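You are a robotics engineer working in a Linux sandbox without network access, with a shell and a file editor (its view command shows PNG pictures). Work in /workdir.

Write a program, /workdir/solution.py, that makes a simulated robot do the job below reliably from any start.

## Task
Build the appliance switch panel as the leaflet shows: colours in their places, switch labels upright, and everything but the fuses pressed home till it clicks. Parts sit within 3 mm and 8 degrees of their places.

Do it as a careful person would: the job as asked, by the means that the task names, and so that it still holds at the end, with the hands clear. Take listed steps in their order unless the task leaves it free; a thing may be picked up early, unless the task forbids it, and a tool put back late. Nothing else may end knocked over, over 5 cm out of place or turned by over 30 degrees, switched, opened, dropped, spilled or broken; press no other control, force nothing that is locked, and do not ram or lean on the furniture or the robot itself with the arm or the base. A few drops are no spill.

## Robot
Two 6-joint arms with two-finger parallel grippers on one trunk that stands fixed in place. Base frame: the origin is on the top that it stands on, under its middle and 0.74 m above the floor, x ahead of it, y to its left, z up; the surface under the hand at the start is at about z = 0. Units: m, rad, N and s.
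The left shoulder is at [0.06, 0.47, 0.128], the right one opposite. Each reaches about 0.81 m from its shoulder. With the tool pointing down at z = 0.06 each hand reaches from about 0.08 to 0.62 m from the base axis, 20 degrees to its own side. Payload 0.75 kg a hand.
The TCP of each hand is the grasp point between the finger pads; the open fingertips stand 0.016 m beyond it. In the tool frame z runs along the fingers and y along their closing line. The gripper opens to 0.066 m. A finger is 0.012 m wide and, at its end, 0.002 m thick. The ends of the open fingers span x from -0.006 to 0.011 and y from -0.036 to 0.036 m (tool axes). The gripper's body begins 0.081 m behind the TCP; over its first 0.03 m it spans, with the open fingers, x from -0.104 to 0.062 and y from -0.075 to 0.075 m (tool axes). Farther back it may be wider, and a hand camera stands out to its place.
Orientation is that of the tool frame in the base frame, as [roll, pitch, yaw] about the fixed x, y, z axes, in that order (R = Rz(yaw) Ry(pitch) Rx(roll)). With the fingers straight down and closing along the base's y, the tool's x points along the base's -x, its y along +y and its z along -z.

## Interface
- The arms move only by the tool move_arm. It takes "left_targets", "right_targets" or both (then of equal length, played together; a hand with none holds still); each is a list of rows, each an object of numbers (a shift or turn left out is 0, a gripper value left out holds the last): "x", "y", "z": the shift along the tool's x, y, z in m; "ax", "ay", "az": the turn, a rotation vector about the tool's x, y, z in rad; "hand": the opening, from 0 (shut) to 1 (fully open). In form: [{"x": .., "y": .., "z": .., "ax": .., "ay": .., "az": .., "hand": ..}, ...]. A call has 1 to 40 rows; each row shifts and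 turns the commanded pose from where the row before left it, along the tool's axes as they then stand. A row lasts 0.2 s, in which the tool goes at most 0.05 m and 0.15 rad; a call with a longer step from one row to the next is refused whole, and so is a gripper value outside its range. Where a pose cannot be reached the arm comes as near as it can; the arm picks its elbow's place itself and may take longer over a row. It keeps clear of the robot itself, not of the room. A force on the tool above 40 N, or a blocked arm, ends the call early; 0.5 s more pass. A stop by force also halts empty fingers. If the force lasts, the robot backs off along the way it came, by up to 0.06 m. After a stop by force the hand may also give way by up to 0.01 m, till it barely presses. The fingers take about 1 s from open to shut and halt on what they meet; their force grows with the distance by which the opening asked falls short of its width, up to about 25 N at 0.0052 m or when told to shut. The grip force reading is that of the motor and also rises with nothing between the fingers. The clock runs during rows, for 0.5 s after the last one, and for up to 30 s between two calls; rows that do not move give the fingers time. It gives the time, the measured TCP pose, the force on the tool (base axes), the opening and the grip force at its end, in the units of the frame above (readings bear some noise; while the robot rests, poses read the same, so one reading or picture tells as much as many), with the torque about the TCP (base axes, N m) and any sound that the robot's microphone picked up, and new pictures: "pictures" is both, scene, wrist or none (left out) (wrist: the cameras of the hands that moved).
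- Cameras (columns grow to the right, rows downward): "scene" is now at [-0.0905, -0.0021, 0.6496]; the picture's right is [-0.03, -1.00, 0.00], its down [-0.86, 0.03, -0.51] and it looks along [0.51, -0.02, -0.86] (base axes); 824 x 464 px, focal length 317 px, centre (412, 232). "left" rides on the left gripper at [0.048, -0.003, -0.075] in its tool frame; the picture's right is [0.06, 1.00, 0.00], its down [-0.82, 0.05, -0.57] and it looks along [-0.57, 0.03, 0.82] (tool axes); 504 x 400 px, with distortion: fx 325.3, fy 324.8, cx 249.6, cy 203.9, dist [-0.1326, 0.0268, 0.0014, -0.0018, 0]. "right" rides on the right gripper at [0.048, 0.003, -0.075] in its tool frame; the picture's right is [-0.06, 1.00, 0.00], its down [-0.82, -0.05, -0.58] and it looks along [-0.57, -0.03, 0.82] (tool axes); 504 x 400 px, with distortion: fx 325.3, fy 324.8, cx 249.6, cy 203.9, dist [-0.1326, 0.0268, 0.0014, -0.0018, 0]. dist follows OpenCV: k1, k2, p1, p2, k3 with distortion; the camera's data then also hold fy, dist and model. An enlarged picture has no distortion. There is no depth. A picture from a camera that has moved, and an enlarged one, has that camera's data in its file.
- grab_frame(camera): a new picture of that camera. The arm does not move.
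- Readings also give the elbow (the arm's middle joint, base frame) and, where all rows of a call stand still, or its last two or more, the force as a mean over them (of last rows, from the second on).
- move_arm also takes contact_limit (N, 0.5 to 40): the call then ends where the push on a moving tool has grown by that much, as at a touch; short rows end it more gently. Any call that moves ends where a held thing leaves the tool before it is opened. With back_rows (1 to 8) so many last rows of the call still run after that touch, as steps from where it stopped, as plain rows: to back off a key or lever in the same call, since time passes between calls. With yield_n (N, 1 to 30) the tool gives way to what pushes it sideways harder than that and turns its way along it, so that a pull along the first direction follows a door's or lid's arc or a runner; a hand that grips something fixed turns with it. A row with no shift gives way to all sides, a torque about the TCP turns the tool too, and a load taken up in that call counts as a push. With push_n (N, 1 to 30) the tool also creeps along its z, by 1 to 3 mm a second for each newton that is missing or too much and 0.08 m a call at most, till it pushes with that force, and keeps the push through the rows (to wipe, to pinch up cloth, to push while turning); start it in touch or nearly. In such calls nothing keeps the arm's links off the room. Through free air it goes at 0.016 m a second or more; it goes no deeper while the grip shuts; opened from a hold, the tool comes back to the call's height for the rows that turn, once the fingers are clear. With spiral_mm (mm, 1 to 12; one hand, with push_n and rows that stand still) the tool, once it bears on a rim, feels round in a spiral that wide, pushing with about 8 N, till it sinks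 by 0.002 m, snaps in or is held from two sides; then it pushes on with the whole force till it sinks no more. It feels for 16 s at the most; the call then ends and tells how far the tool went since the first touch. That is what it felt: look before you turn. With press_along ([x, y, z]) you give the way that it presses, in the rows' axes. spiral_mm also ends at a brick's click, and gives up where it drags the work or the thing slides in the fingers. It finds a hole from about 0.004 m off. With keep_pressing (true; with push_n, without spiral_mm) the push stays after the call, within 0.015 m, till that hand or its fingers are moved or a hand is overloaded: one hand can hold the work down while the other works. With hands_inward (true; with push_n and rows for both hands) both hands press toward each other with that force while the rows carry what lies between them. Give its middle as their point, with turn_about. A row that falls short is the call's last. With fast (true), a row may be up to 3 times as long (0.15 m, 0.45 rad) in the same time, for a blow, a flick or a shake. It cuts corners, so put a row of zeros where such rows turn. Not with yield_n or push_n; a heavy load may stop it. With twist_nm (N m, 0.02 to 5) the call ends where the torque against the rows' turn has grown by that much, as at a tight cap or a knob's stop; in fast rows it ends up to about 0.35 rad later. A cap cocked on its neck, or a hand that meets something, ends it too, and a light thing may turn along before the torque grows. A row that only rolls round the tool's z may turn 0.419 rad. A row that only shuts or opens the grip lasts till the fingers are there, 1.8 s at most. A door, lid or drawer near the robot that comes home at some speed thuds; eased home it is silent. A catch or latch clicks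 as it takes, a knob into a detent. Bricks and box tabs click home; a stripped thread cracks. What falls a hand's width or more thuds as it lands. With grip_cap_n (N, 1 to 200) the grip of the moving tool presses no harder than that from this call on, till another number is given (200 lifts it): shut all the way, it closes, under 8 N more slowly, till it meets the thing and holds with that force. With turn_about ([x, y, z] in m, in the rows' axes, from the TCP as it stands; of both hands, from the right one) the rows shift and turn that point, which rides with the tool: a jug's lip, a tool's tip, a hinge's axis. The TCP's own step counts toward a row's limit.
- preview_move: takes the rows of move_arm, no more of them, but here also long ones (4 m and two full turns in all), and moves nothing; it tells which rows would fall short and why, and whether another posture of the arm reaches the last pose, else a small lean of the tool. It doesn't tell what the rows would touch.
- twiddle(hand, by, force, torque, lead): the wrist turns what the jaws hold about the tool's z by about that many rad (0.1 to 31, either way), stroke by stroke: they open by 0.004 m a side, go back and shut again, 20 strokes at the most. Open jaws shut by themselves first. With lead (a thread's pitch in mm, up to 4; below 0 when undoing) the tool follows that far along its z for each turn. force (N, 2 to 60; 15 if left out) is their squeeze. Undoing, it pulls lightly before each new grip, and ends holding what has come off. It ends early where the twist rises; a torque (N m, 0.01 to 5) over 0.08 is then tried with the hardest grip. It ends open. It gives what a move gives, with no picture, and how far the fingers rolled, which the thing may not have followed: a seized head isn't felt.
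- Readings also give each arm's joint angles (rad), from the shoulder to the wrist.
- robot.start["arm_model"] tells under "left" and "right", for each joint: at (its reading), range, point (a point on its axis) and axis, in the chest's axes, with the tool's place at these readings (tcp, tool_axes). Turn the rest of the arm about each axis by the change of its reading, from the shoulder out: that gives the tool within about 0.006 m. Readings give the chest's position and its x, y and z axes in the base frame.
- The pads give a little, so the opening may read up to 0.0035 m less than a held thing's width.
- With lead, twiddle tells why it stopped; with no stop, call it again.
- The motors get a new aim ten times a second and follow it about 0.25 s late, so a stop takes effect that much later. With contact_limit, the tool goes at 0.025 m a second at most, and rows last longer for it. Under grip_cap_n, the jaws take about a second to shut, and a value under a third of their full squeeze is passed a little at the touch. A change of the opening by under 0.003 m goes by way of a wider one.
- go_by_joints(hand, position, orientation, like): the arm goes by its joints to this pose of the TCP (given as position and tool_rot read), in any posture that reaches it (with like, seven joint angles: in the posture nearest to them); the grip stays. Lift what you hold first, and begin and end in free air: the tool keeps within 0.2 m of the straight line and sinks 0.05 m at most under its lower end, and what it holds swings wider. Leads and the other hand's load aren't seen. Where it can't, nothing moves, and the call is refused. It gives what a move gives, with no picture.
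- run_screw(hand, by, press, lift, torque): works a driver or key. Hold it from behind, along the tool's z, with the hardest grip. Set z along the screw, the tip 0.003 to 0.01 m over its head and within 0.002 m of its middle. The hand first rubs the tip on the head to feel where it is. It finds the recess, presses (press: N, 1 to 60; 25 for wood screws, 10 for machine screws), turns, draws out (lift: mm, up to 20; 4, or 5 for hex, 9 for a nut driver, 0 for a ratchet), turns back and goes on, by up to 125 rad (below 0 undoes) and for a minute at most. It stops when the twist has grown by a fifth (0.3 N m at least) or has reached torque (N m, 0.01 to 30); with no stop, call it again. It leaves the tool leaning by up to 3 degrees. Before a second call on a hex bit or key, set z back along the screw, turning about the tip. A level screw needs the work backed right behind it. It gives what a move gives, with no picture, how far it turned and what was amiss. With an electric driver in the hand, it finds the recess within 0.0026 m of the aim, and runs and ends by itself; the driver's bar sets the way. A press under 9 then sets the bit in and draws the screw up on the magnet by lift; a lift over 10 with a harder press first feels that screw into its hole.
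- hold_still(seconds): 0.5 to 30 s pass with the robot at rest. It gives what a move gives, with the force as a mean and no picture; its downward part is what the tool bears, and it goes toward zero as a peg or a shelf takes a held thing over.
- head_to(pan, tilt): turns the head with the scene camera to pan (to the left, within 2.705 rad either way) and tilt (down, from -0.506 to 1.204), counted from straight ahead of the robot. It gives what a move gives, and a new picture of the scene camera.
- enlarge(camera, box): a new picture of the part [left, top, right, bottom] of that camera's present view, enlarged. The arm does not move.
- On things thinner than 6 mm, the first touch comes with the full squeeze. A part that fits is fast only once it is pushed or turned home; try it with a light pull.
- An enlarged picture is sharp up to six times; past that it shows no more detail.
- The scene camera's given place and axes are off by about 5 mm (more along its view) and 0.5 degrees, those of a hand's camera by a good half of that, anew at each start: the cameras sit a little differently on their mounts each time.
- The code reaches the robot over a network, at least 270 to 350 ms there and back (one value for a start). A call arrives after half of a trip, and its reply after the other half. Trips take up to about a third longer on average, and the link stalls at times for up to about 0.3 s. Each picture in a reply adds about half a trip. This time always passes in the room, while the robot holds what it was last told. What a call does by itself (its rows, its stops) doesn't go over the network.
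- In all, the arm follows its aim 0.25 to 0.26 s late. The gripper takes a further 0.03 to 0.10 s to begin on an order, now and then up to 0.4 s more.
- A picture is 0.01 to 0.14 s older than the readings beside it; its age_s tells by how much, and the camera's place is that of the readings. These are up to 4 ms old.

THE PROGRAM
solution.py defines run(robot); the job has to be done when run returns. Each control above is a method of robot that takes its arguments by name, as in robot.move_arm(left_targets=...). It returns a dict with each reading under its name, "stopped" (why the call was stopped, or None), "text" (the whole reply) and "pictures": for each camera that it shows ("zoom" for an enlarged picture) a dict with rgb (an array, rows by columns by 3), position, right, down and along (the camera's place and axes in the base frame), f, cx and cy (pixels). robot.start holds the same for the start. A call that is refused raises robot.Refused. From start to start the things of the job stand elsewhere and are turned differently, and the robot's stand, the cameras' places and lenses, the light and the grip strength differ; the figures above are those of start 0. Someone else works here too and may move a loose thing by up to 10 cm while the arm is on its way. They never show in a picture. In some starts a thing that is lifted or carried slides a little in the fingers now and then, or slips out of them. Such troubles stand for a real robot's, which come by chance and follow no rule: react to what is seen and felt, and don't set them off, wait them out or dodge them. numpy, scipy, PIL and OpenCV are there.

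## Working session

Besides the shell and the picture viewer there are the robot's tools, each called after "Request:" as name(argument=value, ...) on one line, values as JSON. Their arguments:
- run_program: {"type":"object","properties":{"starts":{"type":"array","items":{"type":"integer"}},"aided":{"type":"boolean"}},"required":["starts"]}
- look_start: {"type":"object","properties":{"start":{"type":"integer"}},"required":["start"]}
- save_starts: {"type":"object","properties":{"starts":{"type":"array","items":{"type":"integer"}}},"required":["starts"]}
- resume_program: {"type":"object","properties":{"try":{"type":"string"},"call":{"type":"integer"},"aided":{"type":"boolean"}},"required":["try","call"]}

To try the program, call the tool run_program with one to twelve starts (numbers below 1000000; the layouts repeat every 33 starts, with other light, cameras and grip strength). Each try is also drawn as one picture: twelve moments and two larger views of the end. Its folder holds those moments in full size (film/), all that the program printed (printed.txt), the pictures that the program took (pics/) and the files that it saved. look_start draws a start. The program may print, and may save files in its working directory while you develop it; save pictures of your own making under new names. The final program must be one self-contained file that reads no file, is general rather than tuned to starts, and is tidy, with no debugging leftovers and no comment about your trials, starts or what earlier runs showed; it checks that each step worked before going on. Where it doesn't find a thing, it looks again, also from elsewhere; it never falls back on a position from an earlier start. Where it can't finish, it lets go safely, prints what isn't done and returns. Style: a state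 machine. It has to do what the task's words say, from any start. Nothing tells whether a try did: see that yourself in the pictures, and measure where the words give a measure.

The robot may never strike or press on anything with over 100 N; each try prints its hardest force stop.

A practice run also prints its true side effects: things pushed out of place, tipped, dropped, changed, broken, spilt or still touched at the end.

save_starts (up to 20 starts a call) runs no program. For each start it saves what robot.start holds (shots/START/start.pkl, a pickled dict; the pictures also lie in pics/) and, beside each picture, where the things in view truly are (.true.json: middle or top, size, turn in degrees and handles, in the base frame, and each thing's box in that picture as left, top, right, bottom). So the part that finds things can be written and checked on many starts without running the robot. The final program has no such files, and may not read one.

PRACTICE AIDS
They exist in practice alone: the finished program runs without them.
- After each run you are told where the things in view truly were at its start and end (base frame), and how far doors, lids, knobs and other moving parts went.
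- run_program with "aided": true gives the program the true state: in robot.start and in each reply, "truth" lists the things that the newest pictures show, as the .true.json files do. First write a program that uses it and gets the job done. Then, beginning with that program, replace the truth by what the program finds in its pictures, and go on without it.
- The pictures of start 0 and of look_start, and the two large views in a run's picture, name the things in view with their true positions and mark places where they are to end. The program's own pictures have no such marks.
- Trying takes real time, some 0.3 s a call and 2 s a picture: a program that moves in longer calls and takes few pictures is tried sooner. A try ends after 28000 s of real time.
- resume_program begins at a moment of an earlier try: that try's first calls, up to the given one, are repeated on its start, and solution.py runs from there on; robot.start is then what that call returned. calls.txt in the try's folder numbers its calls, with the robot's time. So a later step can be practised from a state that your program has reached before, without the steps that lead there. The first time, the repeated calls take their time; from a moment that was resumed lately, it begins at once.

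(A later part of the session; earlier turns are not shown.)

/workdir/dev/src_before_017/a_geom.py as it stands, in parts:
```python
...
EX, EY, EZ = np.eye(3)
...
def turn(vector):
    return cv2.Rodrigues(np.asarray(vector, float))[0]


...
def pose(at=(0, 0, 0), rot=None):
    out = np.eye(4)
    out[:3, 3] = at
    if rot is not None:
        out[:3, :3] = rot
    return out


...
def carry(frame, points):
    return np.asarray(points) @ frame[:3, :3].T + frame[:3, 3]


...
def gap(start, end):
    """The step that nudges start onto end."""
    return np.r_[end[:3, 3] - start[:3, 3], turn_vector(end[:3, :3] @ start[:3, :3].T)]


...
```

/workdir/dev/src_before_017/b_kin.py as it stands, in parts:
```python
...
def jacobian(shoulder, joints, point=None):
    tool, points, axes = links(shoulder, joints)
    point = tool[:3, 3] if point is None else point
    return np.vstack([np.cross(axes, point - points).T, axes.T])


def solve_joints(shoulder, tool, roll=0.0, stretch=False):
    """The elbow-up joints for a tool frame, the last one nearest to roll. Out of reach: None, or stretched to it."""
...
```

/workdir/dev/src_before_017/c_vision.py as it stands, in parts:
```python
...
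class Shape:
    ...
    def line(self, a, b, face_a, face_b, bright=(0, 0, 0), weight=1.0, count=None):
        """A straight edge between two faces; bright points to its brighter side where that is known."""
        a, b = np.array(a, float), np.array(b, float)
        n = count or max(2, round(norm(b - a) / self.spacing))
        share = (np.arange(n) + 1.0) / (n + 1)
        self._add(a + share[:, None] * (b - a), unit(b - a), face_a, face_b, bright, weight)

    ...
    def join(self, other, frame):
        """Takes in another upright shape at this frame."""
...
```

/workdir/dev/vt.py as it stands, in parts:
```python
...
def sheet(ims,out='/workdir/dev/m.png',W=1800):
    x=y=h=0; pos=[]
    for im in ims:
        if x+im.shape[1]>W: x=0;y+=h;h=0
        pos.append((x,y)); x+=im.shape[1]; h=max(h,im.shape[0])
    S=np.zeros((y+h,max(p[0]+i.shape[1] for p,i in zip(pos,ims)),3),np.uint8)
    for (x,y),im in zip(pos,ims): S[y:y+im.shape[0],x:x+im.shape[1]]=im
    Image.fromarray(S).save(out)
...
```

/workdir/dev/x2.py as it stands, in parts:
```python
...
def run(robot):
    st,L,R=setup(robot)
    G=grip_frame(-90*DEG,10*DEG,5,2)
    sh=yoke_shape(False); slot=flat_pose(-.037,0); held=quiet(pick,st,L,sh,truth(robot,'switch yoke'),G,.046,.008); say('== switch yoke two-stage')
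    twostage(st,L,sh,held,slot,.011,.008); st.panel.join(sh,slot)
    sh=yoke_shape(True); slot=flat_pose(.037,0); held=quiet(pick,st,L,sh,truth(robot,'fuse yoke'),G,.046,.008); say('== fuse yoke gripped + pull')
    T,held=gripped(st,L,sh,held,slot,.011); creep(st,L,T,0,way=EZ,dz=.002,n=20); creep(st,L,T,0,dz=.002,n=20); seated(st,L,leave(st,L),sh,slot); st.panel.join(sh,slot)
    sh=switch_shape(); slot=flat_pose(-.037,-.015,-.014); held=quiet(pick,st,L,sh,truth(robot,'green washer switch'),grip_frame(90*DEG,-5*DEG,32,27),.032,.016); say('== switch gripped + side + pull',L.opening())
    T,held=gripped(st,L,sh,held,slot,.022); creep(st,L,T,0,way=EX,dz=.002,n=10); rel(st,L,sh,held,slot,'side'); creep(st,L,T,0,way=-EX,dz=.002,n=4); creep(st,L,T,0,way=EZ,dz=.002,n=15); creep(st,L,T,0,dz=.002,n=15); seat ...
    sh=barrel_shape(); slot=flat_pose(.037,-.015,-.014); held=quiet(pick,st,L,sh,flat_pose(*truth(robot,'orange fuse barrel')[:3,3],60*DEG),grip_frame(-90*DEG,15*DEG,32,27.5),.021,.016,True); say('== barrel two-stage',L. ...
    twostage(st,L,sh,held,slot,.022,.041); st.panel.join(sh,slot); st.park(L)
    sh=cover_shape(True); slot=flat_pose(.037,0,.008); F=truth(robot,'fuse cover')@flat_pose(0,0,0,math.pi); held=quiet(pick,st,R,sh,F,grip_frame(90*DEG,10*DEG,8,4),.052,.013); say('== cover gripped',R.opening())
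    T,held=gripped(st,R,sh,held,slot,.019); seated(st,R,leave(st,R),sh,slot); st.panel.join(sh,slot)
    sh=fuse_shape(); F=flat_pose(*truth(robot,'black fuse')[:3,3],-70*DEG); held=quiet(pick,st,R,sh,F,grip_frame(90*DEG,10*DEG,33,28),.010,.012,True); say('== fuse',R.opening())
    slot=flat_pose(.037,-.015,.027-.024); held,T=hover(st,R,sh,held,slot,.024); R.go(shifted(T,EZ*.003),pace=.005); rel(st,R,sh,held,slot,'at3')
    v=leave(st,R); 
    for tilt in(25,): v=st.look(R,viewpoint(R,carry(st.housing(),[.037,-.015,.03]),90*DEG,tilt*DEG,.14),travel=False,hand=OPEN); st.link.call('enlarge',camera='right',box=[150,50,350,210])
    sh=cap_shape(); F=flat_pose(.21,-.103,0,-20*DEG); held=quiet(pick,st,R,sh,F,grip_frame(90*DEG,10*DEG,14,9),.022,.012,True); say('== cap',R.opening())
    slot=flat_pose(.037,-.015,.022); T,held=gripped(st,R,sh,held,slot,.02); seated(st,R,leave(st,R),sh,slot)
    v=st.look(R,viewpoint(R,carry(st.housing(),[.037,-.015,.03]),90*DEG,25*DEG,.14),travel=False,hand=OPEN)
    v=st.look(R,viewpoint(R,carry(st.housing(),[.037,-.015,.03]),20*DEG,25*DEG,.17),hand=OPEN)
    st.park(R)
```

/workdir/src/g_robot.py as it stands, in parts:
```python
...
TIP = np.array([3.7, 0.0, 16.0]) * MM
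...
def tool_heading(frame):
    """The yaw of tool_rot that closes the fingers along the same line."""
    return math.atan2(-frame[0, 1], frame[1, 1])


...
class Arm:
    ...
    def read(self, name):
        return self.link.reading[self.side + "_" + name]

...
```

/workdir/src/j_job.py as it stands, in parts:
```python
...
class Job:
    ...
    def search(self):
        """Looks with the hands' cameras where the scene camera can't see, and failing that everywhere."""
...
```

```bash
cd /workdir && grep -E "^#|pop| cap " /tmp/s17.txt | sed -E 's/audit>//g; s/black //; s/ \[/[/g; s/fuse cover/FC/g; s/switch cover/SC/g; s/switch/sw/g; s/ u([0-9])/u\1/g; s/snap/S/g; s/pop/X/g; s/ p[0-9]+//g; s/miss\S+//g' | cut -c1-330
```

```text
# 017_start1
404 green barrel r5: I P[S][X] ok mend(fuse yokeu1)[S]
618 cap r10: I[X]r P[S] ok shake(cap 1u1)[X][S][X, X][S] mend(barrel 2u2) mend(FCu2)[S] mend(barrel 3u1) mend(barrel 4u1) shake(cap 1u1)[X][S] shake(FCu1)[X] shake(cap 1u2)[S][X, S][S]
797 cap r5: I P[S] ok
836 cap r5: I P[S][X] ok shake(cap 3u1) mend(FCu1) mend(barrel 4u1) shake(cap 3u1) shake(FCu1)[X][S] shake(cap 3u1) mend(FCu1) mend(barrel 4u1) shake(cap 3u1)[X, S][S]
1069 cap r5: I P[S] ok survey>finish finish>None
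# 017_start12
551 cap l25: I P[S, X, X][S] ok shake(cap 1u1)[X, X, S][S][X, X][S] mend(barrel 2u2) mend(FCu2)[S] mend(barrel 3u1) mend(barrel 4u1) shake(cap 1u1)[X][S] shake(FCu1)[X] shake(cap 1u2)[S][X][S] mend(barrel 2u1) mend(FCu1) mend(barrel 3u1) mend(barrel 4u1)rrrr shake(cap 1u1)[X][S] shake(FCu1)[X] mend(sw 1u2) mend(sw 2u2) mend(SCu2
1138 cap r20: I[X, S] P ok shake(cap 2u1 doubts 3)[X][S, S][S]
1183 cap r15: I P[S][X] ok shake(cap 3u1 doubts 2) mend(FCu1 doubts 2)rrrr mend(barrel 4u1 doubts 2) shake(cap 3u1 doubts 2)[X][S] shake(FCu1 doubts 2)[X][S] shake(cap 3u1 doubts 2)[X][S] mend(FCu1 doubts 2) mend(barrel 4u1 doubts 2) shake(cap 3u1 doubts 2) shake(FCu1 doubts 2)[X][S] mend(sw 3u1 doubts 2) mend(SCu1 doubts 2) men
1734 cap r15: I P[S, X] ok shake(cap 4u1 doubts 3)[X][S] mend(FCu1 doubts 3) shake(cap 4u1 doubts 3)[X, X][S, S][S, X] shake(FCu1 doubts 3)[X][S, X] shake(cap 4u2 doubts 3)[S][X] mend(FCu2 doubts 3)rr shake(cap 4u2 doubts 3)[S][X][S] shake(FCu1 doubts 3)[X][S, S] survey>finish finish>None
# 017_start14
586 cap l25: grasp>withdraw
604 cap r20: I Pr[S, X] ok shake(cap 2u1) mend(FCu1) mend(barrel 1u1)r mend(barrel 3u1) mend(barrel 4u1) shake(cap 2u1)[X, S][X, X][S, S][S, X] shake(FCu1)[X] shake(cap 2u2)[X, S, S]rr[S]
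810 cap r15: I P[S, X] ok shake(cap 3u1) mend(FCu1) mend(barrel 4u1) mend(barrel 1u1)r shake(cap 3u1)[X, X][S]r[S, S]
961 cap r10: I P[S] ok
1005 cap r-20: I Prrrr[S] ok survey>finish finish>None
# 017_start16
564 cap r10: I P[S, X] ok shake(cap 1u1)[S][X][X][S] mend(barrel 2u1) mend(FCu1) mend(barrel 3u1) mend(barrel 4u1)[X] shake(cap 1u2)[S]r[X][S] shake(FCu1)[X][S] shake(cap 1u1)[X][S] mend(barrel 2u1) mend(FCu1) mend(barrel 3u1) mend(barrel 4u1) shake(cap 1u1)[X][S][X][S] shake(FCu1)[X][S] mend(sw 1u1) mend(sw 2u1)[STOP@873 in row
1111 cap r5: I P[S, X, S] ok
1149 cap r5: I P[S] ok
1183 cap r5: I P[S] ok survey>finish finish>None
# 017_start17
560 cap r25: I P[S, X] ok shake(cap 1u1)[X, X][S, S][X] mend(barrel 2u2) mend(FCu2)[S, S]
652 cap r20: I P[S] ok
690 cap r15: I P[S, X] ok shake(cap 3u1)[X, S]r[S]
754 cap r10: I Pr[S, X] ok shake(cap 4u1)[X][X][S][S][X] mend(FCu2)[S] shake(cap 4u1)[X][S][X][S] shake(FCu1)[X][S] shake(cap 4u1)[X][S] mend(FCu1)r shake(cap 4u1)[X][S] shake(FCu1)[X] mend(sw 4u2) mend(sw 3u2) mend(SCu2) mend(sw 2u2) mend(sw 1u2) shake(cap 3u2)[X, S] shake(FCu2)[X, X][S, S] shake(cap 2u2)[X] shake(cap 1u3)[X][X
# 017_start18
785 cap r25: I P[S, X][X][S] ok shake(cap 1u1)[X][S][X][S] mend(barrel 2u1) mend(FCu1) mend(barrel 3u1) mend(barrel 4u1)[X] shake(cap 1u2)[S][X][S] shake(FCu1)[X][S] shake(cap 1u1)[X][S] mend(barrel 2u1) mend(FCu1) mend(barrel 3u1) mend(barrel 4u1) shake(cap 1u1)[X, S][X, X][S, S][S]
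1077 cap r20: I P[S, X] ok shake(cap 2u1)[X][S] mend(FCu1) mend(barrel 3u1) mend(barrel 4u1) shake(cap 2u1)r shake(FCu1)[X, X][S][S] shake(cap 2u1)[S, X][X, X][S, S][S]
1268 cap r15: I P[S] ok
1308 cap r10: approach>plan
1310 cap r10: I P[S] ok survey>finish finish>None
# 017_start19
563 cap r10: I[X] P[S] ok shake(cap 1u1)[X, X][S] mend(barrel 2u2) mend(FCu2)[S, S]
653 cap r5: I P[S] ok
692 cap r5: I P[S, X] ok shake(cap 3u1)[S]
748 cap r-20: I Pr[S] ok survey>finish finish>None
# 017_start2
556 cap l25: I P[S]r ok
598 cap r30: I P[S, X]r ok shake(cap 2u1) mend(FCu1) mend(barrel 3u1) mend(barrel 4u1)[X] shake(cap 2u2)[S] shake(FCu1)[X] shake(cap 2u2)[S] mend(FCu1) mend(barrel 3u1) mend(barrel 4u1) shake(cap 2u1) shake(FCu1)[X][S] mend(sw 2u1) mend(SCu1) mend(sw 3u1) mend(sw 1u1) mend(sw 4u1)[X] shake(FCu2)[X] shake(cap 1u3)[X][S][X][S] sha
1162 cap r25: I P[S, X, S] ok
1198 cap r20: I Prrr[S] ok survey>finish finish>None
# 017_start5
608 cap r10: approach>plan
610 cap r5: I P[S] ok
651 cap r5: I P[S] ok
691 cap r5: approach>plan
693 cap r5: I P[S, X] ok shake(cap 1u1)[X][S] mend(FCu1) mend(barrel 4u1)[X] shake(cap 1u2)[S][X][S] shake(FCu1)[X] shake(cap 1u2)[S][X][S] mend(FCu1) mend(barrel 4u1) shake(cap 1u1)[X][S] shake(FCu1)[X] mend(sw 1u2)[X] mend(sw 2u3) mend(SCu3) mend(sw 3u3) mend(sw 4u3) shake(cap 2u3)[X, S, X][S][S] shake(FCu2)[X][S] shake(cap 3u
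1211 cap r4: I P[S] ok survey>finish finish>None
# 017_start7
515 brown fuse r10: Ir[X][S]r ok
566 cap r25: Ir P[S] ok
606 cap r20: I P[S] ok
646 cap r15: I P[S] ok
684 cap r10: I P[S] ok survey>finish finish>None
# 017_start8
584 cap r10: I P[S] ok
621 cap r4: I P[S][X] ok shake(cap 2u1) mend(FCu1) mend(barrel 3u1) mend(barrel 4u1) shake(cap 2u1) shake(FCu1)[X] shake(cap 2u2)[S] mend(FCu1) mend(barrel 3u1) mend(barrel 4u1)[X] shake(cap 2u2)[S] shake(FCu1)[X] mend(sw 2u2) mend(SCu2) mend(sw 1u2) mend(sw 3u2) mend(sw 4u2) shake(FCu2) shake(cap 1u2)[X][S][X][S] shake(SCu2)[X]
1182 cap r5: I P[S][X, S] ok
1224 cap r5: I P[S] ok survey>finish finish>None
# 017_start9
533 cap r15: I P[S, X] ok shake(cap 1u1)[X, S, X][S][S, X][X][S] mend(barrel 2u1)r mend(FCu1) mend(barrel 3u1) mend(barrel 4u1) shake(cap 1u1)[X][S] shake(FCu1)[X] shake(cap 1u2)[S][X][S][X][S] mend(barrel 2u1) mend(FCu1) mend(barrel 3u1) mend(barrel 4u1) shake(cap 1u1)[X][S] shake(FCu1)[X]r mend(sw 1u2) mend(sw 2u2) mend(SCu2) 
1073 cap r10: I P[S] ok
1114 cap r5: I P[S] ok
1152 cap r-10: approach>plan
1153 cap r-10: approach>plan
1154 cap r-10: I[S] P ok survey>finish finish>None
```

```bash
cd /workdir && cat > dev/cp.py <<'E'
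import sys,re,glob
for d in sorted(glob.glob(f'/workdir/runs/{sys.argv[1]}*')):
    first=False
    for l in open(d+'/log.txt'):
        g=re.search(r'plan > approach == black cap .*?\| (\w)\w+ tilt (\S+) yaw \S+>(\S+)',l)
        if g: first=True; head='%s t%s y%s'%g.groups()
        if first and 'rel ' in l and 'creep' not in l: rel=re.search(r'\[([^\]]*)\] F',l)[1].split()
        if first and 'push cap' in l:
            first=False; n=re.match(r'\[(\d+)',l)[1]; print(d.split('start')[1],n,head,l.split('push cap')[1].split()[0],' '.join(l.split(' : ')[1].split()[-11:]).replace('snap','S').replace('pop','X'))
E
python3 dev/cp.py 017 | cut -c1-170
```

```text
1 642 r t10 y45 45 2.6/2 2.2/10*S 2.1/6 5.7/-3
1 827 r t5 y75 15 1.7/2 1.4/5 1.4/4 1.4/3 1.2/7 1.3/10 0.4/10*S 0.3/10 4.0/-0
1 869 r t5 y75 -15 1.4/5 1.3/4 1.3/5 1.3/7 1.3/5 1.2/8 1.0/6 0.9/8 0.0/10*S 0.2/2*X 3.2/-3
1 1097 r t5 y75 -45 1.4/4 1.2/6 1.0/10 1.0/10 1.0/10 0.9/10 -0.0/10*S 0.1/6 4.6/-2
12 588 l t25 y-60 45 3.4/4 3.4/3 3.4/5 3.2/6 3.1/7 3.1/9 2.9/9 2.8/9 2.0/10*S+X+X 2.1/6*S 7.3/-2
12 1159 r t20 y60 15 4.3/2 3.9/2 5.2/-3
12 1212 r t15 y60 -15 3.6/2 2.7/2 2.7/4 2.6/3 2.5/6 1.3/12*S 1.6/1*X 9.6/-2
12 1766 r t15 y60 -45 4.2/2 3.0/7 2.7/6 2.7/9 2.5/10 2.2/8 2.2/11 1.5/9*S+X 1.6/5 7.1/-2
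14 638 r t20 y60 15 3.3/6 3.3/6 3.3/5 3.3/5 3.1/4 2.8/8 2.8/10 2.5/10 2.0/10*S+X 2.1/7 7.6/-2
14 850 r t15 y60 -15 3.0/4 3.1/1 3.2/3 2.8/7 2.6/5 2.5/9 2.4/8 2.2/10 1.7/6*S+X 2.1/1 2.1/-0
14 996 r t10 y60 -45 3.3/0 3.0/2 2.9/2 2.6/4 2.4/4 2.3/7 1.5/9 1.5/8 1.1/11*S 1.5/3 8.1/-3
14 1044 r t-20 y-105 45 3.8/5 3.8/3 4.1/2 3.5/5 3.6/5 3.1/9 3.0/8 2.8/9 2.4/7*S 2.7/3 2.7/-3
16 597 r t10 y45 45 2.9/2 2.7/5 2.5/9 2.4/8 2.4/7 2.5/7 2.4/9 2.4/11 1.3/13*S+X 1.6/2 5.2/-1
16 1140 r t5 y75 15 2.5/1 1.6/9 1.4/10 1.4/9 1.0/11*S+X+S 1.1/4 5.2/-2
16 1174 r t5 y75 -15 1.9/4 1.6/8 0.3/12*S 0.3/12 4.3/-4
16 1213 r t5 y75 -45 4.2/3 3.2/2 2.1/3 1.9/5 1.7/10 0.5/11*S 0.6/8 5.0/-3
17 591 r t25 y60 45 5.4/2 3.8/6 3.7/6 3.6/5 3.5/8 3.4/8 3.4/10 3.4/9 2.6/9*S+X 2.7/6 5.6/-2
17 681 r t20 y60 15 5.0/2 3.2/7 3.3/2 3.2/5 3.1/6 2.1/5*S 2.3/2 2.2/-3
17 721 r t15 y60 -15 5.7/2 2.7/8 2.6/7 2.6/6 2.5/9 2.2/8 2.2/8 1.5/11*S+X 1.5/9 2.0/-3
17 791 r t10 y60 -45 2.2/4 2.1/5 2.2/4 2.2/7 2.0/6 2.0/6 1.7/9 1.4/10 0.8/10*S+X 0.9/3 5.8/-2
18 815 r t25 y60 45 5.5/1 4.0/3 3.7/6 3.6/7 3.5/6 3.5/10 3.5/7 3.3/10 2.4/13*S+X 2.2/7*X 9.7/-3*S
18 1107 r t20 y60 15 3.4/1 3.0/1 2.9/2 3.0/5 2.9/8 1.8/11*S+X 2.0/1 4.6/-4
18 1299 r t15 y60 -15 3.4/1 2.7/2 2.5/4 2.5/3 2.4/6 2.4/7 2.3/8 2.2/11 1.3/12*S 1.3/7 5.7/-2
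18 1343 r t10 y60 -45 5.0/2 3.1/2 2.3/2 2.2/3 2.1/5 2.0/7 1.8/6 1.9/9 1.1/7*S 0.7/6 3.4/-3
19 588 r t10 y60 45 2.5/4 2.4/7*S 2.4/7 5.0/-2
19 683 r t5 y75 15 2.2/3 2.0/4 1.9/4 1.8/5 1.8/8 1.3/7 1.2/10 0.9/12*S 0.9/9 4.9/-3
19 726 r t5 y75 -15 3.7/1 2.7/3 2.1/3 1.9/4 1.8/6 1.7/6 1.4/7 1.3/8 0.7/8*S+X 0.8/7 5.7/-3
19 779 r t-20 y90 -45 6.7/1 3.6/4 3.5/5 3.5/4 3.4/6 3.3/8 2.3/10*S 2.4/3 6.4/-3
2 589 l t25 y-45 45 4.1/4 4.0/4 3.9/7 3.8/7 3.7/8 3.6/8 2.7/6*S 2.7/7 7.0/-2
2 627 r t30 y60 15 4.9/1 4.1/4 4.0/4 4.0/6 3.8/5 3.8/9 2.6/10*S+X 2.6/8 6.3/-2
2 1189 r t25 y60 -15 5.8/1 4.1/4 3.8/4 3.8/6 3.2/10 2.8/9*S+X+S 2.8/8 6.9/-3
2 1240 r t20 y60 -45 3.0/5 3.0/4 3.1/5 2.8/4 2.9/4 2.8/4 2.7/8 2.7/8 2.3/7*S 2.3/2 7.2/-3
5 642 r t5 y44 15 3.7/1 1.9/4 1.8/3 1.8/6 1.7/8 1.6/8 0.9/9 0.5/15*S 0.7/3 4.2/-2
5 682 r t5 y74 -15 3.5/3 1.6/6 1.4/6 1.4/6 1.2/8 1.1/10 0.7/8 0.6/9 0.2/9*S 0.5/3 4.2/-2
5 726 r t5 y59 45 3.0/1 1.9/2 1.7/4 1.7/4 1.6/8 1.4/10 1.2/6 1.1/9 0.4/7*S+X 0.5/7 5.1/-2
5 1241 r t4 y74 -45 4.9/2 2.2/2 2.0/5 1.8/9 1.7/8 1.3/9 0.4/14*S 0.5/7 3.7/-2
7 597 r t25 y60 45 4.1/2 3.7/7 3.6/7 3.6/7 3.6/6 3.5/10 2.5/10*S 2.7/2 2.9/-2
7 637 r t20 y60 15 5.5/2 3.5/1 3.1/1 3.1/4 2.9/4 2.6/8 2.4/7 2.1/10 1.7/8*S 2.0/2 4.5/-2
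7 675 r t15 y60 -15 4.0/2 2.8/3 2.8/4 2.7/6 2.5/6 2.2/10 1.2/9*S 1.5/2 10.4/-1
7 716 r t10 y60 -45 2.2/4 1.8/9 1.9/6 2.0/8 1.9/11 1.8/11 1.0/5*S 1.0/4 4.7/-2
8 612 r t10 y59 45 3.0/2 2.5/6 2.4/9 2.3/10 1.4/5*S 1.5/8 4.9/-2
8 647 r t4 y74 15 2.1/5 1.8/11 1.7/8 1.7/9 0.7/11*S 1.1/3*X 2.1/-3
8 1215 r t5 y74 -15 3.4/2 2.9/2 1.8/3 1.7/6 1.6/8 1.5/10 1.2/9 1.0/8 0.5/8*S 0.6/6*X+S 6.5/-2
8 1254 r t5 y74 -45 3.3/2 2.0/7 1.8/9 1.6/8 1.5/9 0.8/10*S 0.9/5 4.8/-4
9 568 r t15 y60 45 3.7/2 2.6/1 2.5/4 2.1/8 2.1/8 2.3/10 2.2/9 2.1/12 1.3/8*S+X 1.4/7 4.5/-3
9 1105 r t10 y60 15 4.5/3 2.3/4 2.1/2 2.1/4 2.0/8 1.9/11 1.9/7 1.8/8 1.0/12*S 1.1/7 5.1/-3
9 1143 r t5 y75 -15 3.4/2 2.1/2 1.6/8 1.6/6 1.4/10 1.3/11 0.5/6*S 0.5/2 5.8/-4
9 1178 r t-10 y-60 -45 3.7/2 3.3/1 6.7/-2
```

```bash
cd /workdir && cat > dev/cp2.py <<'E'
exec(open('/workdir/dev/vt.py').read())
import re
np.set_printoptions(linewidth=200,suppress=True,precision=1,formatter={'float':lambda v:'%4.1f'%v})
rows=[]
for d in sorted(glob.glob(f'/workdir/runs/{sys.argv[1]}*')):
    L={x['n']:x for x in pickle.load(open(d+'/log.pkl','rb'))}; first=False
    for l in open(d+'/log.txt'):
        g=re.search(r'plan > approach == black cap .*?\| (\w+) tilt (\S+) yaw \S+>(\S+)',l)
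        if g: first=True; s=g[1]; tilt=g[2]
        if first and 'push cap' in l:
            first=False; n=int(re.match(r'\[(\d+)',l)[1]); k=len(l.split(' : ')[1].split()); C=[L[i] for i in range(n-k+1,n+1)]
            j=[i for i,c in enumerate(C) if 'snap' in str(c.get('heard'))]
            if not j or j[0]<2: continue
            j=j[0]; T=[pose(c[s+'_position'],Rotation.from_euler('xyz',c[s+'_tool_rot']).as_matrix()) for c in C]; P=np.array([carry(t,TIP) for t in T])*1e3
            F=np.array([c[s+'_contact_force'] for c in C]); M=np.array([c[s+'_moment'] for c in C])
            res='X' if 'pop' in C[j]['heard'] else 'x' if any('pop' in str(c.get('heard')) for c in C[j:]) else '-'
            rows.append((res,'%s %2s %4d %s%3s y%3s F%s pre%s snap%s unl%s rot%s'%(res,d.split('start')[1],n,s[0],tilt,l.split('push cap')[1].split()[0],F[max(j-3,0):j].mean(0),P[j-1]-P[max(j-5,0)],P[j]-P[j-1],P[j+1]-P[j],gap(T[j-1],T[j])[3:]*1e3)))
for r in sorted(rows): print(r[1])
E
python3 dev/cp2.py 017
```

```text
-  1  827 r  5 y 15 F[ 0.1 -1.3  6.8] pre[ 0.1  0.1 -0.1] snap[ 0.2 -0.1 -0.9] unl[ 0.0  0.0 -0.1] rot[-0.2 -1.0 -0.1]
-  1 1097 r  5 y-45 F[-0.8 -1.3  9.8] pre[ 0.0 -0.2 -0.3] snap[-0.1 -0.4 -0.9] unl[ 0.0  0.0  0.1] rot[-2.0  0.4  0.0]
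-  2  589 l 25 y 45 F[-1.2  0.1  7.7] pre[-0.0 -0.1 -0.4] snap[-0.3  0.5 -0.9] unl[-0.1  0.0  0.0] rot[-1.3  1.2  4.2]
-  2 1240 r 20 y-45 F[ 0.5  0.6  6.8] pre[ 0.2  0.7 -0.2] snap[-0.3 -0.5 -0.4] unl[ 0.3  0.4  0.0] rot[-2.2  2.3  2.3]
-  5  642 r  5 y 15 F[-0.8 -0.2  8.6] pre[-0.1 -0.8 -0.9] snap[ 0.5  0.9 -0.4] unl[-0.2 -0.2  0.2] rot[ 3.5 -0.7  0.2]
-  5  682 r  5 y-15 F[-1.4 -1.4  8.9] pre[-0.7 -1.0 -0.9] snap[ 0.3  0.6 -0.3] unl[ 0.1  0.3  0.3] rot[ 3.9 -1.0 -0.0]
-  5 1241 r  4 y-45 F[ 0.6  0.9  8.4] pre[-0.2 -0.3 -0.9] snap[ 0.2  0.2 -0.9] unl[-0.1  0.0  0.1] rot[ 1.9 -0.5 -0.0]
-  7  597 r 25 y 45 F[-0.3 -1.9  7.6] pre[-0.0 -0.2 -0.2] snap[ 0.0 -0.9 -1.0] unl[-0.1 -0.1  0.2] rot[-3.5 -0.2 -0.8]
-  7  637 r 20 y 15 F[ 0.4  1.2  8.3] pre[ 0.5  1.0 -1.0] snap[-0.3 -0.5 -0.4] unl[-0.3 -0.6  0.3] rot[-1.3  1.8  0.3]
-  7  675 r 15 y-15 F[ 0.3 -0.7  7.3] pre[ 1.0  1.3 -0.6] snap[-0.5 -0.6 -1.0] unl[-0.4 -0.6  0.3] rot[-2.7  3.5  0.5]
-  7  716 r 10 y-45 F[ 1.3  1.7 10.0] pre[-0.1 -0.3  0.0] snap[-0.1 -0.9 -0.8] unl[ 0.1  0.1  0.0] rot[-3.5  1.9  0.0]
-  8  612 r 10 y 45 F[ 0.7  1.0  8.0] pre[-0.0  0.2 -0.7] snap[-0.2 -0.4 -0.9] unl[ 0.1  0.1  0.1] rot[-5.8  0.5 -0.6]
-  8 1254 r  5 y-45 F[ 1.0  1.0  8.3] pre[ 0.3 -0.9 -1.7] snap[-0.6 -0.1 -0.7] unl[-0.1  0.0  0.1] rot[ 0.7  1.9  0.3]
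-  9 1105 r 10 y 15 F[-1.5 -1.1  8.6] pre[ 0.2  0.0 -0.3] snap[-0.1 -0.1 -0.8] unl[ 0.1  0.0  0.1] rot[ 0.0  0.0  0.0]
-  9 1143 r  5 y-15 F[ 0.5  0.3  8.9] pre[ 0.1  0.4 -0.8] snap[-0.2 -0.1 -0.8] unl[ 0.0  0.0  0.0] rot[-2.6  1.7  0.1]
- 14  996 r 10 y-45 F[ 0.6  2.1  8.0] pre[-0.2  0.5 -1.1] snap[ 0.2 -0.4 -0.4] unl[-0.2 -0.2  0.4] rot[-1.8  1.0 -0.0]
- 14 1044 r-20 y 45 F[ 1.8  2.5  8.7] pre[ 0.2  0.5 -0.7] snap[ 0.4  0.1 -0.4] unl[ 0.1 -0.1  0.3] rot[-0.2 -0.9 -0.4]
- 16 1174 r  5 y-15 F[ 1.9  1.1  5.9] pre[ 0.1  0.0 -0.3] snap[ 0.2 -0.1 -1.3] unl[ 0.0  0.0  0.0] rot[-0.6 -2.1 -0.1]
- 16 1213 r  5 y-45 F[ 0.6 -0.8  5.8] pre[-0.4  0.0 -2.4] snap[-0.2 -0.5 -1.2] unl[ 0.0  0.0  0.1] rot[-0.3 -1.0 -1.1]
- 17  681 r 20 y 15 F[-1.8 -1.9  4.3] pre[-0.3 -0.8 -1.9] snap[-0.2  0.4 -1.0] unl[-0.3 -0.5  0.2] rot[ 0.0  0.0  0.0]
- 18 1299 r 15 y-15 F[-0.7 -1.0  8.5] pre[ 0.1  0.2 -0.3] snap[ 0.5 -0.3 -0.9] unl[-0.1  0.2  0.0] rot[-1.7  1.0  0.0]
- 18 1343 r 10 y-45 F[-1.2 -2.3  7.5] pre[ 0.1 -0.4 -0.3] snap[ 0.4  0.8 -0.8] unl[-0.2 -0.1 -0.4] rot[ 3.4 -2.0  0.0]
- 19  683 r  5 y 15 F[-1.0 -2.4  8.2] pre[-0.7 -0.3 -0.7] snap[ 1.0  0.3 -0.4] unl[ 0.0  0.0  0.0] rot[-0.0 -4.3 -0.4]
- 19  779 r-20 y-45 F[-0.1 -1.2  6.2] pre[-0.1  0.1 -0.3] snap[ 0.1 -0.2 -1.0] unl[-0.0 -0.1  0.1] rot[ 0.0  0.0  0.0]
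X  2  627 r 30 y 15 F[-1.7 -3.2  6.5] pre[ 0.1  0.3 -0.3] snap[ 0.7  1.0 -1.3] unl[ 0.0  0.2  0.0] rot[ 4.6 -4.3  3.0]
X  2 1189 r 25 y-15 F[-0.2 -0.1  6.8] pre[ 1.3  1.3 -2.7] snap[-0.5 -0.6 -0.3] unl[-0.2 -0.1 -0.1] rot[-2.2  2.2 -1.6]
X  5  726 r  5 y 45 F[-1.2 -1.9  8.3] pre[-0.1 -0.3 -0.6] snap[-0.0  0.4 -0.7] unl[ 0.1  0.2  0.1] rot[-1.7  1.0 -0.0]
X  9  568 r 15 y 45 F[ 0.1  0.5 10.3] pre[-0.0 -0.4 -0.0] snap[-0.5 -0.0 -0.8] unl[ 0.1  0.1  0.1] rot[-0.8  2.7  0.5]
X 12  588 l 25 y 45 F[ 0.1  0.4  9.0] pre[ 0.4  0.3 -0.4] snap[-0.7 -0.3 -0.9] unl[-0.1 -0.2  0.1] rot[-0.2  4.1  2.3]
X 12 1766 r 15 y-45 F[ 0.0  0.6  9.4] pre[-0.6  0.2 -0.5] snap[ 0.3 -0.7 -0.7] unl[ 0.0 -0.1  0.1] rot[-0.9  0.5 -1.0]
X 14  638 r 20 y 15 F[ 0.0  0.1  8.9] pre[-0.2  0.8 -0.8] snap[ 0.2 -0.6 -0.5] unl[ 0.1 -0.2  0.1] rot[-3.1 -1.4  0.9]
X 14  850 r 15 y-15 F[ 2.7  3.8  9.0] pre[-0.1 -0.7 -0.6] snap[-0.8 -0.3 -0.5] unl[ 0.2  0.0  0.4] rot[-2.2  0.1 -0.3]
X 16  597 r 10 y 45 F[-0.8 -0.9  9.2] pre[-0.4 -0.4  0.0] snap[-0.2 -0.1 -1.1] unl[-0.2 -0.3  0.3] rot[ 0.0  2.8 -1.7]
X 16 1140 r  5 y 15 F[ 1.3  0.7  9.5] pre[ 0.5  0.2 -1.1] snap[-0.5  0.0 -0.4] unl[-0.3 -0.2  0.1] rot[-0.0 -0.0 -2.0]
X 17  591 r 25 y 45 F[ 0.0 -0.6  8.8] pre[ 0.8 -0.3 -0.2] snap[-0.7  0.3 -0.8] unl[ 0.0  0.1  0.1] rot[-0.7  3.3  0.3]
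X 17  721 r 15 y-15 F[-1.1 -0.5  8.2] pre[ 0.3 -0.1 -0.4] snap[-0.5 -0.4 -0.7] unl[-0.1  0.0  0.0] rot[-1.0  2.6  0.5]
X 17  791 r 10 y-45 F[-0.8 -0.7  8.6] pre[ 0.3  0.6 -0.7] snap[-0.3 -0.6 -0.6] unl[-0.1  0.0  0.1] rot[-2.7  1.2  0.0]
X 18  815 r 25 y 45 F[-0.6 -1.0  9.0] pre[-0.3  0.4 -0.3] snap[ 0.1 -0.6 -0.9] unl[-0.0 -0.2 -0.1] rot[-3.1 -1.4 -0.2]
X 18 1107 r 20 y 15 F[-1.7 -2.0  5.1] pre[-0.5 -0.2 -0.5] snap[ 0.8  0.3 -1.1] unl[-0.3 -1.0  0.2] rot[ 1.6 -3.2 -0.6]
X 19  726 r  5 y-15 F[-1.1 -0.6  7.3] pre[ 0.6 -0.6 -0.6] snap[-0.3  0.3 -0.6] unl[ 0.1  0.3  0.1] rot[-0.5  2.2  0.2]
x  1  869 r  5 y-15 F[ 0.6 -0.6  7.5] pre[-0.0 -0.5 -0.4] snap[ 0.1  0.1 -0.9] unl[-0.8 -0.9  0.2] rot[ 1.9 -0.4  0.0]
x  8  647 r  4 y 15 F[ 1.6  1.4  9.7] pre[-0.3 -0.1 -0.4] snap[ 0.1  0.1 -1.0] unl[-0.5 -0.7  0.4] rot[ 0.9 -0.3  0.0]
x  8 1215 r  5 y-15 F[-0.2 -1.5  9.0] pre[ 0.5 -0.7 -0.7] snap[-0.2  0.8 -0.5] unl[ 0.0  0.0  0.1] rot[ 2.2  0.3  0.1]
x 12 1212 r 15 y-15 F[-2.7 -2.7  4.3] pre[-0.3  0.4 -1.1] snap[ 0.1 -0.2 -1.2] unl[-0.3 -0.6  0.3] rot[ 0.7 -2.7 -0.5]
```

```bash
cd /workdir && cat > dev/cp3.py <<'E'
exec(open('/workdir/dev/vt.py').read())
import re, matplotlib
E
python3 -c "import matplotlib; print(matplotlib.__version__)"; cat > dev/cp3.py <<'E'
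exec(open('/workdir/dev/vt.py').read())
import re
rows=[]
for d in sorted(glob.glob(f'/workdir/runs/{sys.argv[1]}*')):
    L={x['n']:x for x in pickle.load(open(d+'/log.pkl','rb'))}; first=False
    for l in open(d+'/log.txt'):
        g=re.search(r'plan > approach == black cap .*?\| (\w+) tilt (\S+) yaw \S+>(\S+)',l)
        if g: first=True; s=g[1]; tilt=g[2]
        if first and 'push cap' in l:
            first=False; n=int(re.match(r'\[(\d+)',l)[1]); k=len(l.split(' : ')[1].split()); C=[L[i] for i in range(n-k+1,n+1)]
            j=[i for i,c in enumerate(C) if 'snap' in str(c.get('heard'))]
            if not j or j[0]<2: continue
            j=j[0]; T=[pose(c[s+'_position'],Rotation.from_euler('xyz',c[s+'_tool_rot']).as_matrix()) for c in C]; P=np.array([carry(t,TIP) for t in T])*1e3
            R=turn(EZ*tool_heading(T[j])); P=(P-P[j])@R
            res='X' if 'pop' in C[j]['heard'] else 'x' if any('pop' in str(c.get('heard')) for c in C[j:]) else '-'
            rows.append((res,'%s %s/%d t%s'%(res,d.split('start')[1],n,tilt),P,j))
ims=[]
for res,t,P,j in sorted(rows,key=lambda r:r[:2]):
    im=np.full((200,220,3),255,np.uint8); cv2.rectangle(im,(0,0),(219,199),(0,0,0))
    f=lambda p:(int(110+p[0]*55),int(105-p[1]*55))
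    for r in (.5,1): cv2.circle(im,(110,105),int(r*55),(200,200,200))
    for i in range(len(P)-2):
        if P[i][2]<2.2: cv2.line(im,f(P[i]),f(P[i+1]),(255,0,0) if i==j-1 else (0,170,0) if i>=j else (0,0,255),1,cv2.LINE_AA)
        if P[i][2]<2.2 and i<j: cv2.circle(im,f(P[i]),2,(0,0,0),-1)
    i0=[i for i in range(j) if P[i][2]<2.2]
    if i0: cv2.circle(im,f(P[i0[0]]),5,(0,0,0),1)
    cv2.putText(im,t+' dz%.1f'%P[j-1][2],(3,14),0,.42,(0,0,0),1,cv2.LINE_AA); ims.append(im)
sheet(ims)
E
python3 dev/cp3.py 017
```

```text
Traceback (most recent call last):
  File "<string>", line 1, in <module>
    import matplotlib; print(matplotlib.__version__)
    ^^^^^^^^^^^^^^^^^
ModuleNotFoundError: No module named 'matplotlib'
```

View /workdir/dev/m.png

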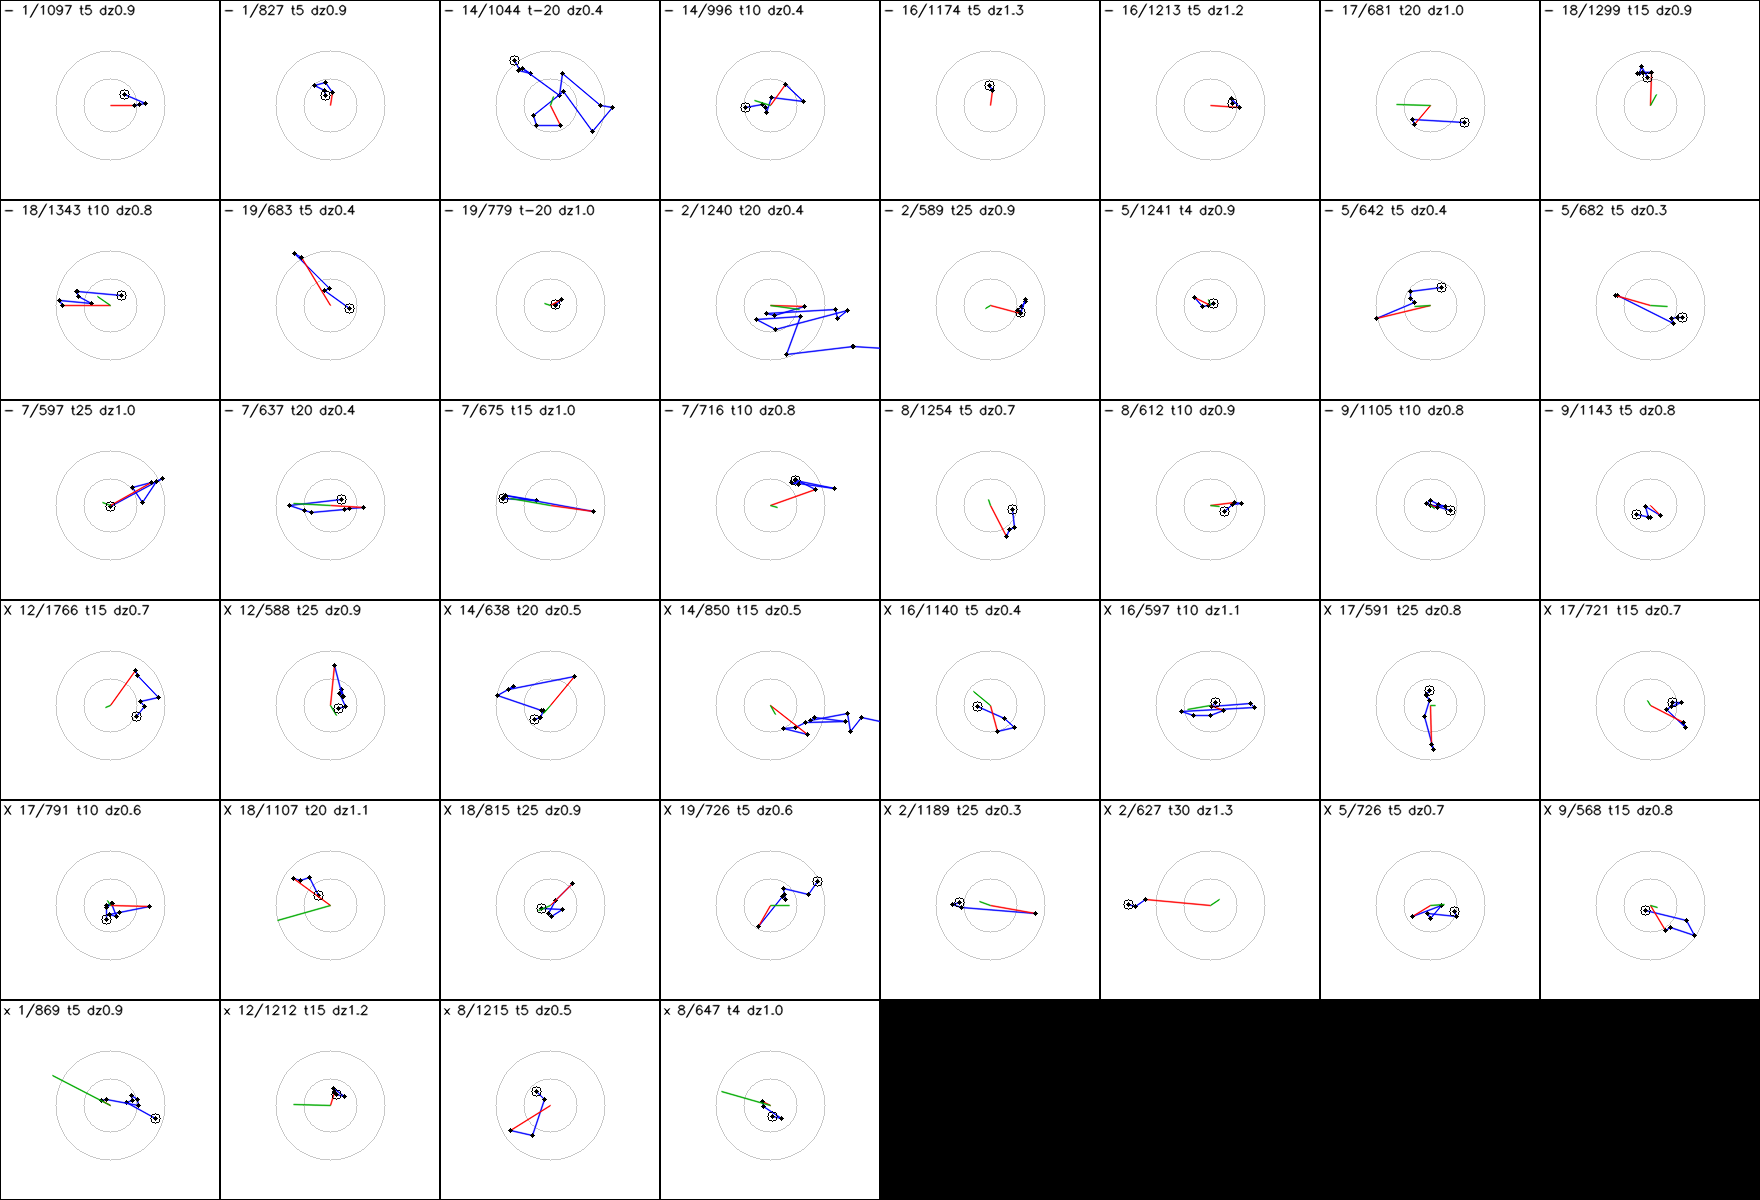

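```bash
cd /workdir && cat > dev/cp4.py <<'E'
exec(open('/workdir/dev/vt.py').read())
np.set_printoptions(linewidth=200,suppress=True,precision=1,formatter={'float':lambda v:'%5.1f'%v})
for spec in sys.argv[2:]:
    st,n,k,s=spec.split('/'); n=int(n); k=int(k); s={'r':'right','l':'left'}[s]
    L={x['n']:x for x in pickle.load(open(f'/workdir/runs/{sys.argv[1]}_start{st}/log.pkl','rb'))}; sh=np.array([.06,.47 if s=='left' else -.47,.128]); q0=None; print(spec)
    for i in range(n-k,n):
        c=L[i]; T=pose(c[s+'_position'],Rotation.from_euler('xyz',c[s+'_tool_rot']).as_matrix()); q=solve_joints(sh,T,stretch=True)
        if q0 is None: q0=q; p0=carry(T,TIP); print('  q',q.round(2).tolist())
        tau=jacobian(sh,q).T@np.r_[c[s+'_contact_force'],c[s+'_moment']]
        r=c['kw'].get(s+'_targets',[{}]); print(' ',i,'dq',(q-q0)*1e3,'tip',(carry(T,TIP)-p0)*1e3,'tau',tau[:3],tau[3:]*10,'F',np.array(c[s+'_contact_force']),c.get('heard',''),len(r))
E
python3 dev/cp4.py 017 7/675/9/r 16/597/12/r 12/588/10/l
```

```text
7/675/9/r
  q [0.96, 0.55, 1.14, 0.02, 1.18, -0.14]
  666 dq [  0.0   0.0   0.0   0.0   0.0   0.0] tip [  0.0   0.0   0.0] tau [ -0.3   0.0   1.6] [ -1.0  12.6   0.0] F [ -3.6  -6.2  -0.2]  6
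  667 dq [ -0.8   8.3  16.6   0.7 -26.8  -1.4] tip [  1.0   0.8  -9.0] tau [ -0.1  -1.2  -1.2] [ -0.2  -4.0  -0.1] F [  1.4   1.6   2.3]  7
  668 dq [ -0.3  10.0  17.0  -0.0 -25.0  -0.7] tip [  0.6   0.5 -10.2] tau [  0.3  -1.9   0.0] [  1.2   7.5  -0.0] F [ -3.4  -4.1   3.3]  2
  669 dq [ -0.2  10.7  15.6  -0.2 -23.3  -0.6] tip [  0.6   0.5 -10.2] tau [  0.2  -2.1  -1.2] [  1.1  -1.2   0.4] F [ -0.4   0.2   3.8]  2
  670 dq [ -0.3  10.9  16.1   0.3 -27.0  -0.8] tip [  0.9   1.0 -10.3] tau [ -0.3  -3.1  -1.7] [ -0.7  -0.2   0.0] F [  0.2  -0.8   5.8]  2
  671 dq [ -0.0  12.6  12.9  -0.6 -20.6  -0.3] tip [  0.6   0.5 -10.5] tau [ -0.1  -3.3  -1.1] [ -0.8   4.6  -0.5] F [ -2.2  -3.7   5.9]  2
  672 dq [  0.3  13.5  13.8  -1.7 -29.5   0.6] tip [  1.5   1.8 -10.8] tau [ -0.5  -5.7  -4.3] [ -1.2 -11.0  -0.3] F [  2.8   2.5  10.3]  2
  673 dq [ -0.3  14.3  15.0  -0.0 -27.3  -0.8] tip [  1.1   1.2 -11.8] tau [ -0.0  -4.8  -2.7] [ -0.1  -1.9  -0.2] F [ -0.6  -1.0   8.7] snap 2
  674 dq [  0.0  15.2  11.5  -0.9 -19.8  -0.2] tip [  0.6   0.6 -11.5] tau [ -0.8  -1.0   0.5] [ -2.3   7.2   0.2] F [ -1.6  -4.8   1.6]  1
16/597/12/r
  q [0.93, 0.52, 1.19, -0.04, 1.29, 0.16]
  585 dq [  0.0   0.0   0.0   0.0   0.0   0.0] tip [  0.0   0.0   0.0] tau [  0.5   0.9   2.3] [  2.2  14.8  -0.2] F [ -5.2  -5.4  -1.6]  6
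  586 dq [ -1.0   1.4  20.2   0.1 -27.7  -1.1] tip [  0.8   0.3  -6.5] tau [ -0.1  -0.6  -0.6] [ -0.2  -2.3   0.2] F [  1.0   0.9   1.2]  7
  587 dq [ -1.0   7.3  19.4   0.3 -25.7  -2.1] tip [  0.5  -0.0  -9.4] tau [  0.2  -0.8   0.1] [  0.4   4.3  -0.1] F [ -2.1  -2.0   1.5]  2
  588 dq [ -1.1   7.1  20.3   0.3 -26.5  -2.2] tip [  0.5  -0.1  -9.6] tau [ -0.4  -2.7  -1.9] [ -2.1  -2.5  -0.3] F [  1.3   0.5   5.4]  2
  589 dq [ -0.5   6.9  21.8  -1.5 -31.6  -1.0] tip [  0.9   0.4  -9.8] tau [ -0.1  -4.4  -3.2] [ -1.0  -5.2   0.0] F [  1.5   1.7   8.7]  2
  590 dq [ -0.7   7.2  21.6  -1.5 -31.7  -1.1] tip [  1.0   0.4  -9.9] tau [  0.1  -4.1  -1.7] [  0.3   5.1   0.3] F [ -2.5  -2.8   8.0]  2
  591 dq [ -0.9   7.7  20.1  -0.3 -23.7  -1.8] tip [  0.2  -0.6  -9.9] tau [  0.6  -3.6  -1.0] [  2.2   7.7   0.3] F [ -4.1  -3.4   6.9]  2
  592 dq [ -1.1   8.4  18.6  -0.2 -22.9  -2.1] tip [  0.4  -0.5  -9.8] tau [ -0.1  -3.6  -1.6] [ -0.7   3.5   0.1] F [ -1.4  -2.2   7.0]  2
  593 dq [ -1.1   8.8  18.3  -0.4 -24.1  -2.0] tip [  0.6  -0.2  -9.9] tau [ -0.1  -4.8  -2.8] [ -0.8  -0.0  -0.0] F [ -0.2  -0.6   9.4]  2
  594 dq [ -1.3   8.1  19.7   0.4 -26.9  -2.4] tip [  0.7  -0.0  -9.9] tau [  0.3  -5.8  -3.4] [  0.2  -1.1   0.1] F [ -0.8   0.0  11.2]  2
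  595 dq [ -1.9   9.3  21.2   2.5 -27.9  -1.6] tip [  0.4  -0.1 -11.0] tau [  0.6  -6.7  -3.7] [  2.1   1.6   0.2] F [ -2.0  -0.7  13.2] snap, pop 2
  596 dq [ -2.1   9.9  18.9   3.1 -23.2  -2.1] tip [  0.2  -0.4 -10.7] tau [  0.1  -0.9   0.0] [  0.4   4.9   0.3] F [ -1.6  -1.8   1.9]  1
12/588/10/l
  q [-0.91, 0.35, 1.53, -0.11, 0.81, 0.18]
  578 dq [  0.0   0.0   0.0   0.0   0.0   0.0] tip [  0.0   0.0   0.0] tau [ -0.3  -2.5  -1.0] [ -1.4   0.1  -0.1] F [ -2.1   2.0   4.5]  2
  579 dq [  0.0   0.0   0.0   0.0   0.0   0.0] tip [  0.0   0.0   0.0] tau [ -0.3  -1.5  -0.4] [ -1.3   2.3  -0.1] F [ -2.1   1.8   2.9]  2
  580 dq [  0.0   0.4  -0.7   0.0   0.3   0.0] tip [  0.1  -0.1   0.0] tau [ -0.6  -2.8  -1.7] [ -2.5  -2.5  -0.3] F [ -1.6   0.0   5.4]  2
  581 dq [ -0.6   0.1   0.4   3.8  -1.1  -2.3] tip [  0.2   0.1  -0.2] tau [  0.1  -3.1  -1.8] [ -0.8  -2.9  -0.2] F [ -0.7   1.2   5.7]  2
  582 dq [ -0.5   0.4   0.3   3.7  -1.2  -2.0] tip [  0.3   0.1  -0.3] tau [ -0.4  -3.7  -1.9] [ -2.4  -0.6  -0.4] F [ -2.2   1.6   7.1]  2
  583 dq [ -0.8   0.5   0.2   3.9  -1.2  -2.4] tip [  0.2   0.0  -0.3] tau [ -0.2  -4.6  -3.0] [ -1.5  -5.7   0.2] F [ -0.7   0.4   8.7]  2
  584 dq [ -0.7   1.7  -1.6   3.8   1.4  -1.5] tip [  0.2   0.0  -0.5] tau [  0.2  -4.7  -3.2] [ -0.4  -6.5   0.4] F [  0.4   0.3   9.0]  2
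  585 dq [  0.1   1.5  -1.0   4.8   0.9   0.3] tip [  0.6   0.5  -0.6] tau [  0.4  -4.9  -3.4] [ -0.7  -7.5  -0.3] F [  0.6   0.4   9.3]  2
  586 dq [ -0.5   3.1  -0.9   2.4   1.5  -2.0] tip [ -0.0   0.2  -1.5] tau [ -0.1  -5.1  -3.1] [ -1.4  -5.9  -0.1] F [ -1.2   1.2   9.5] snap, pop, pop 2
  587 dq [ -1.0   3.3  -1.6   2.7   1.9  -2.7] tip [ -0.1  -0.0  -1.4] tau [ -0.5  -3.1  -1.7] [ -2.1  -2.2  -0.1] F [ -1.7   0.8   5.7] snap 1
```

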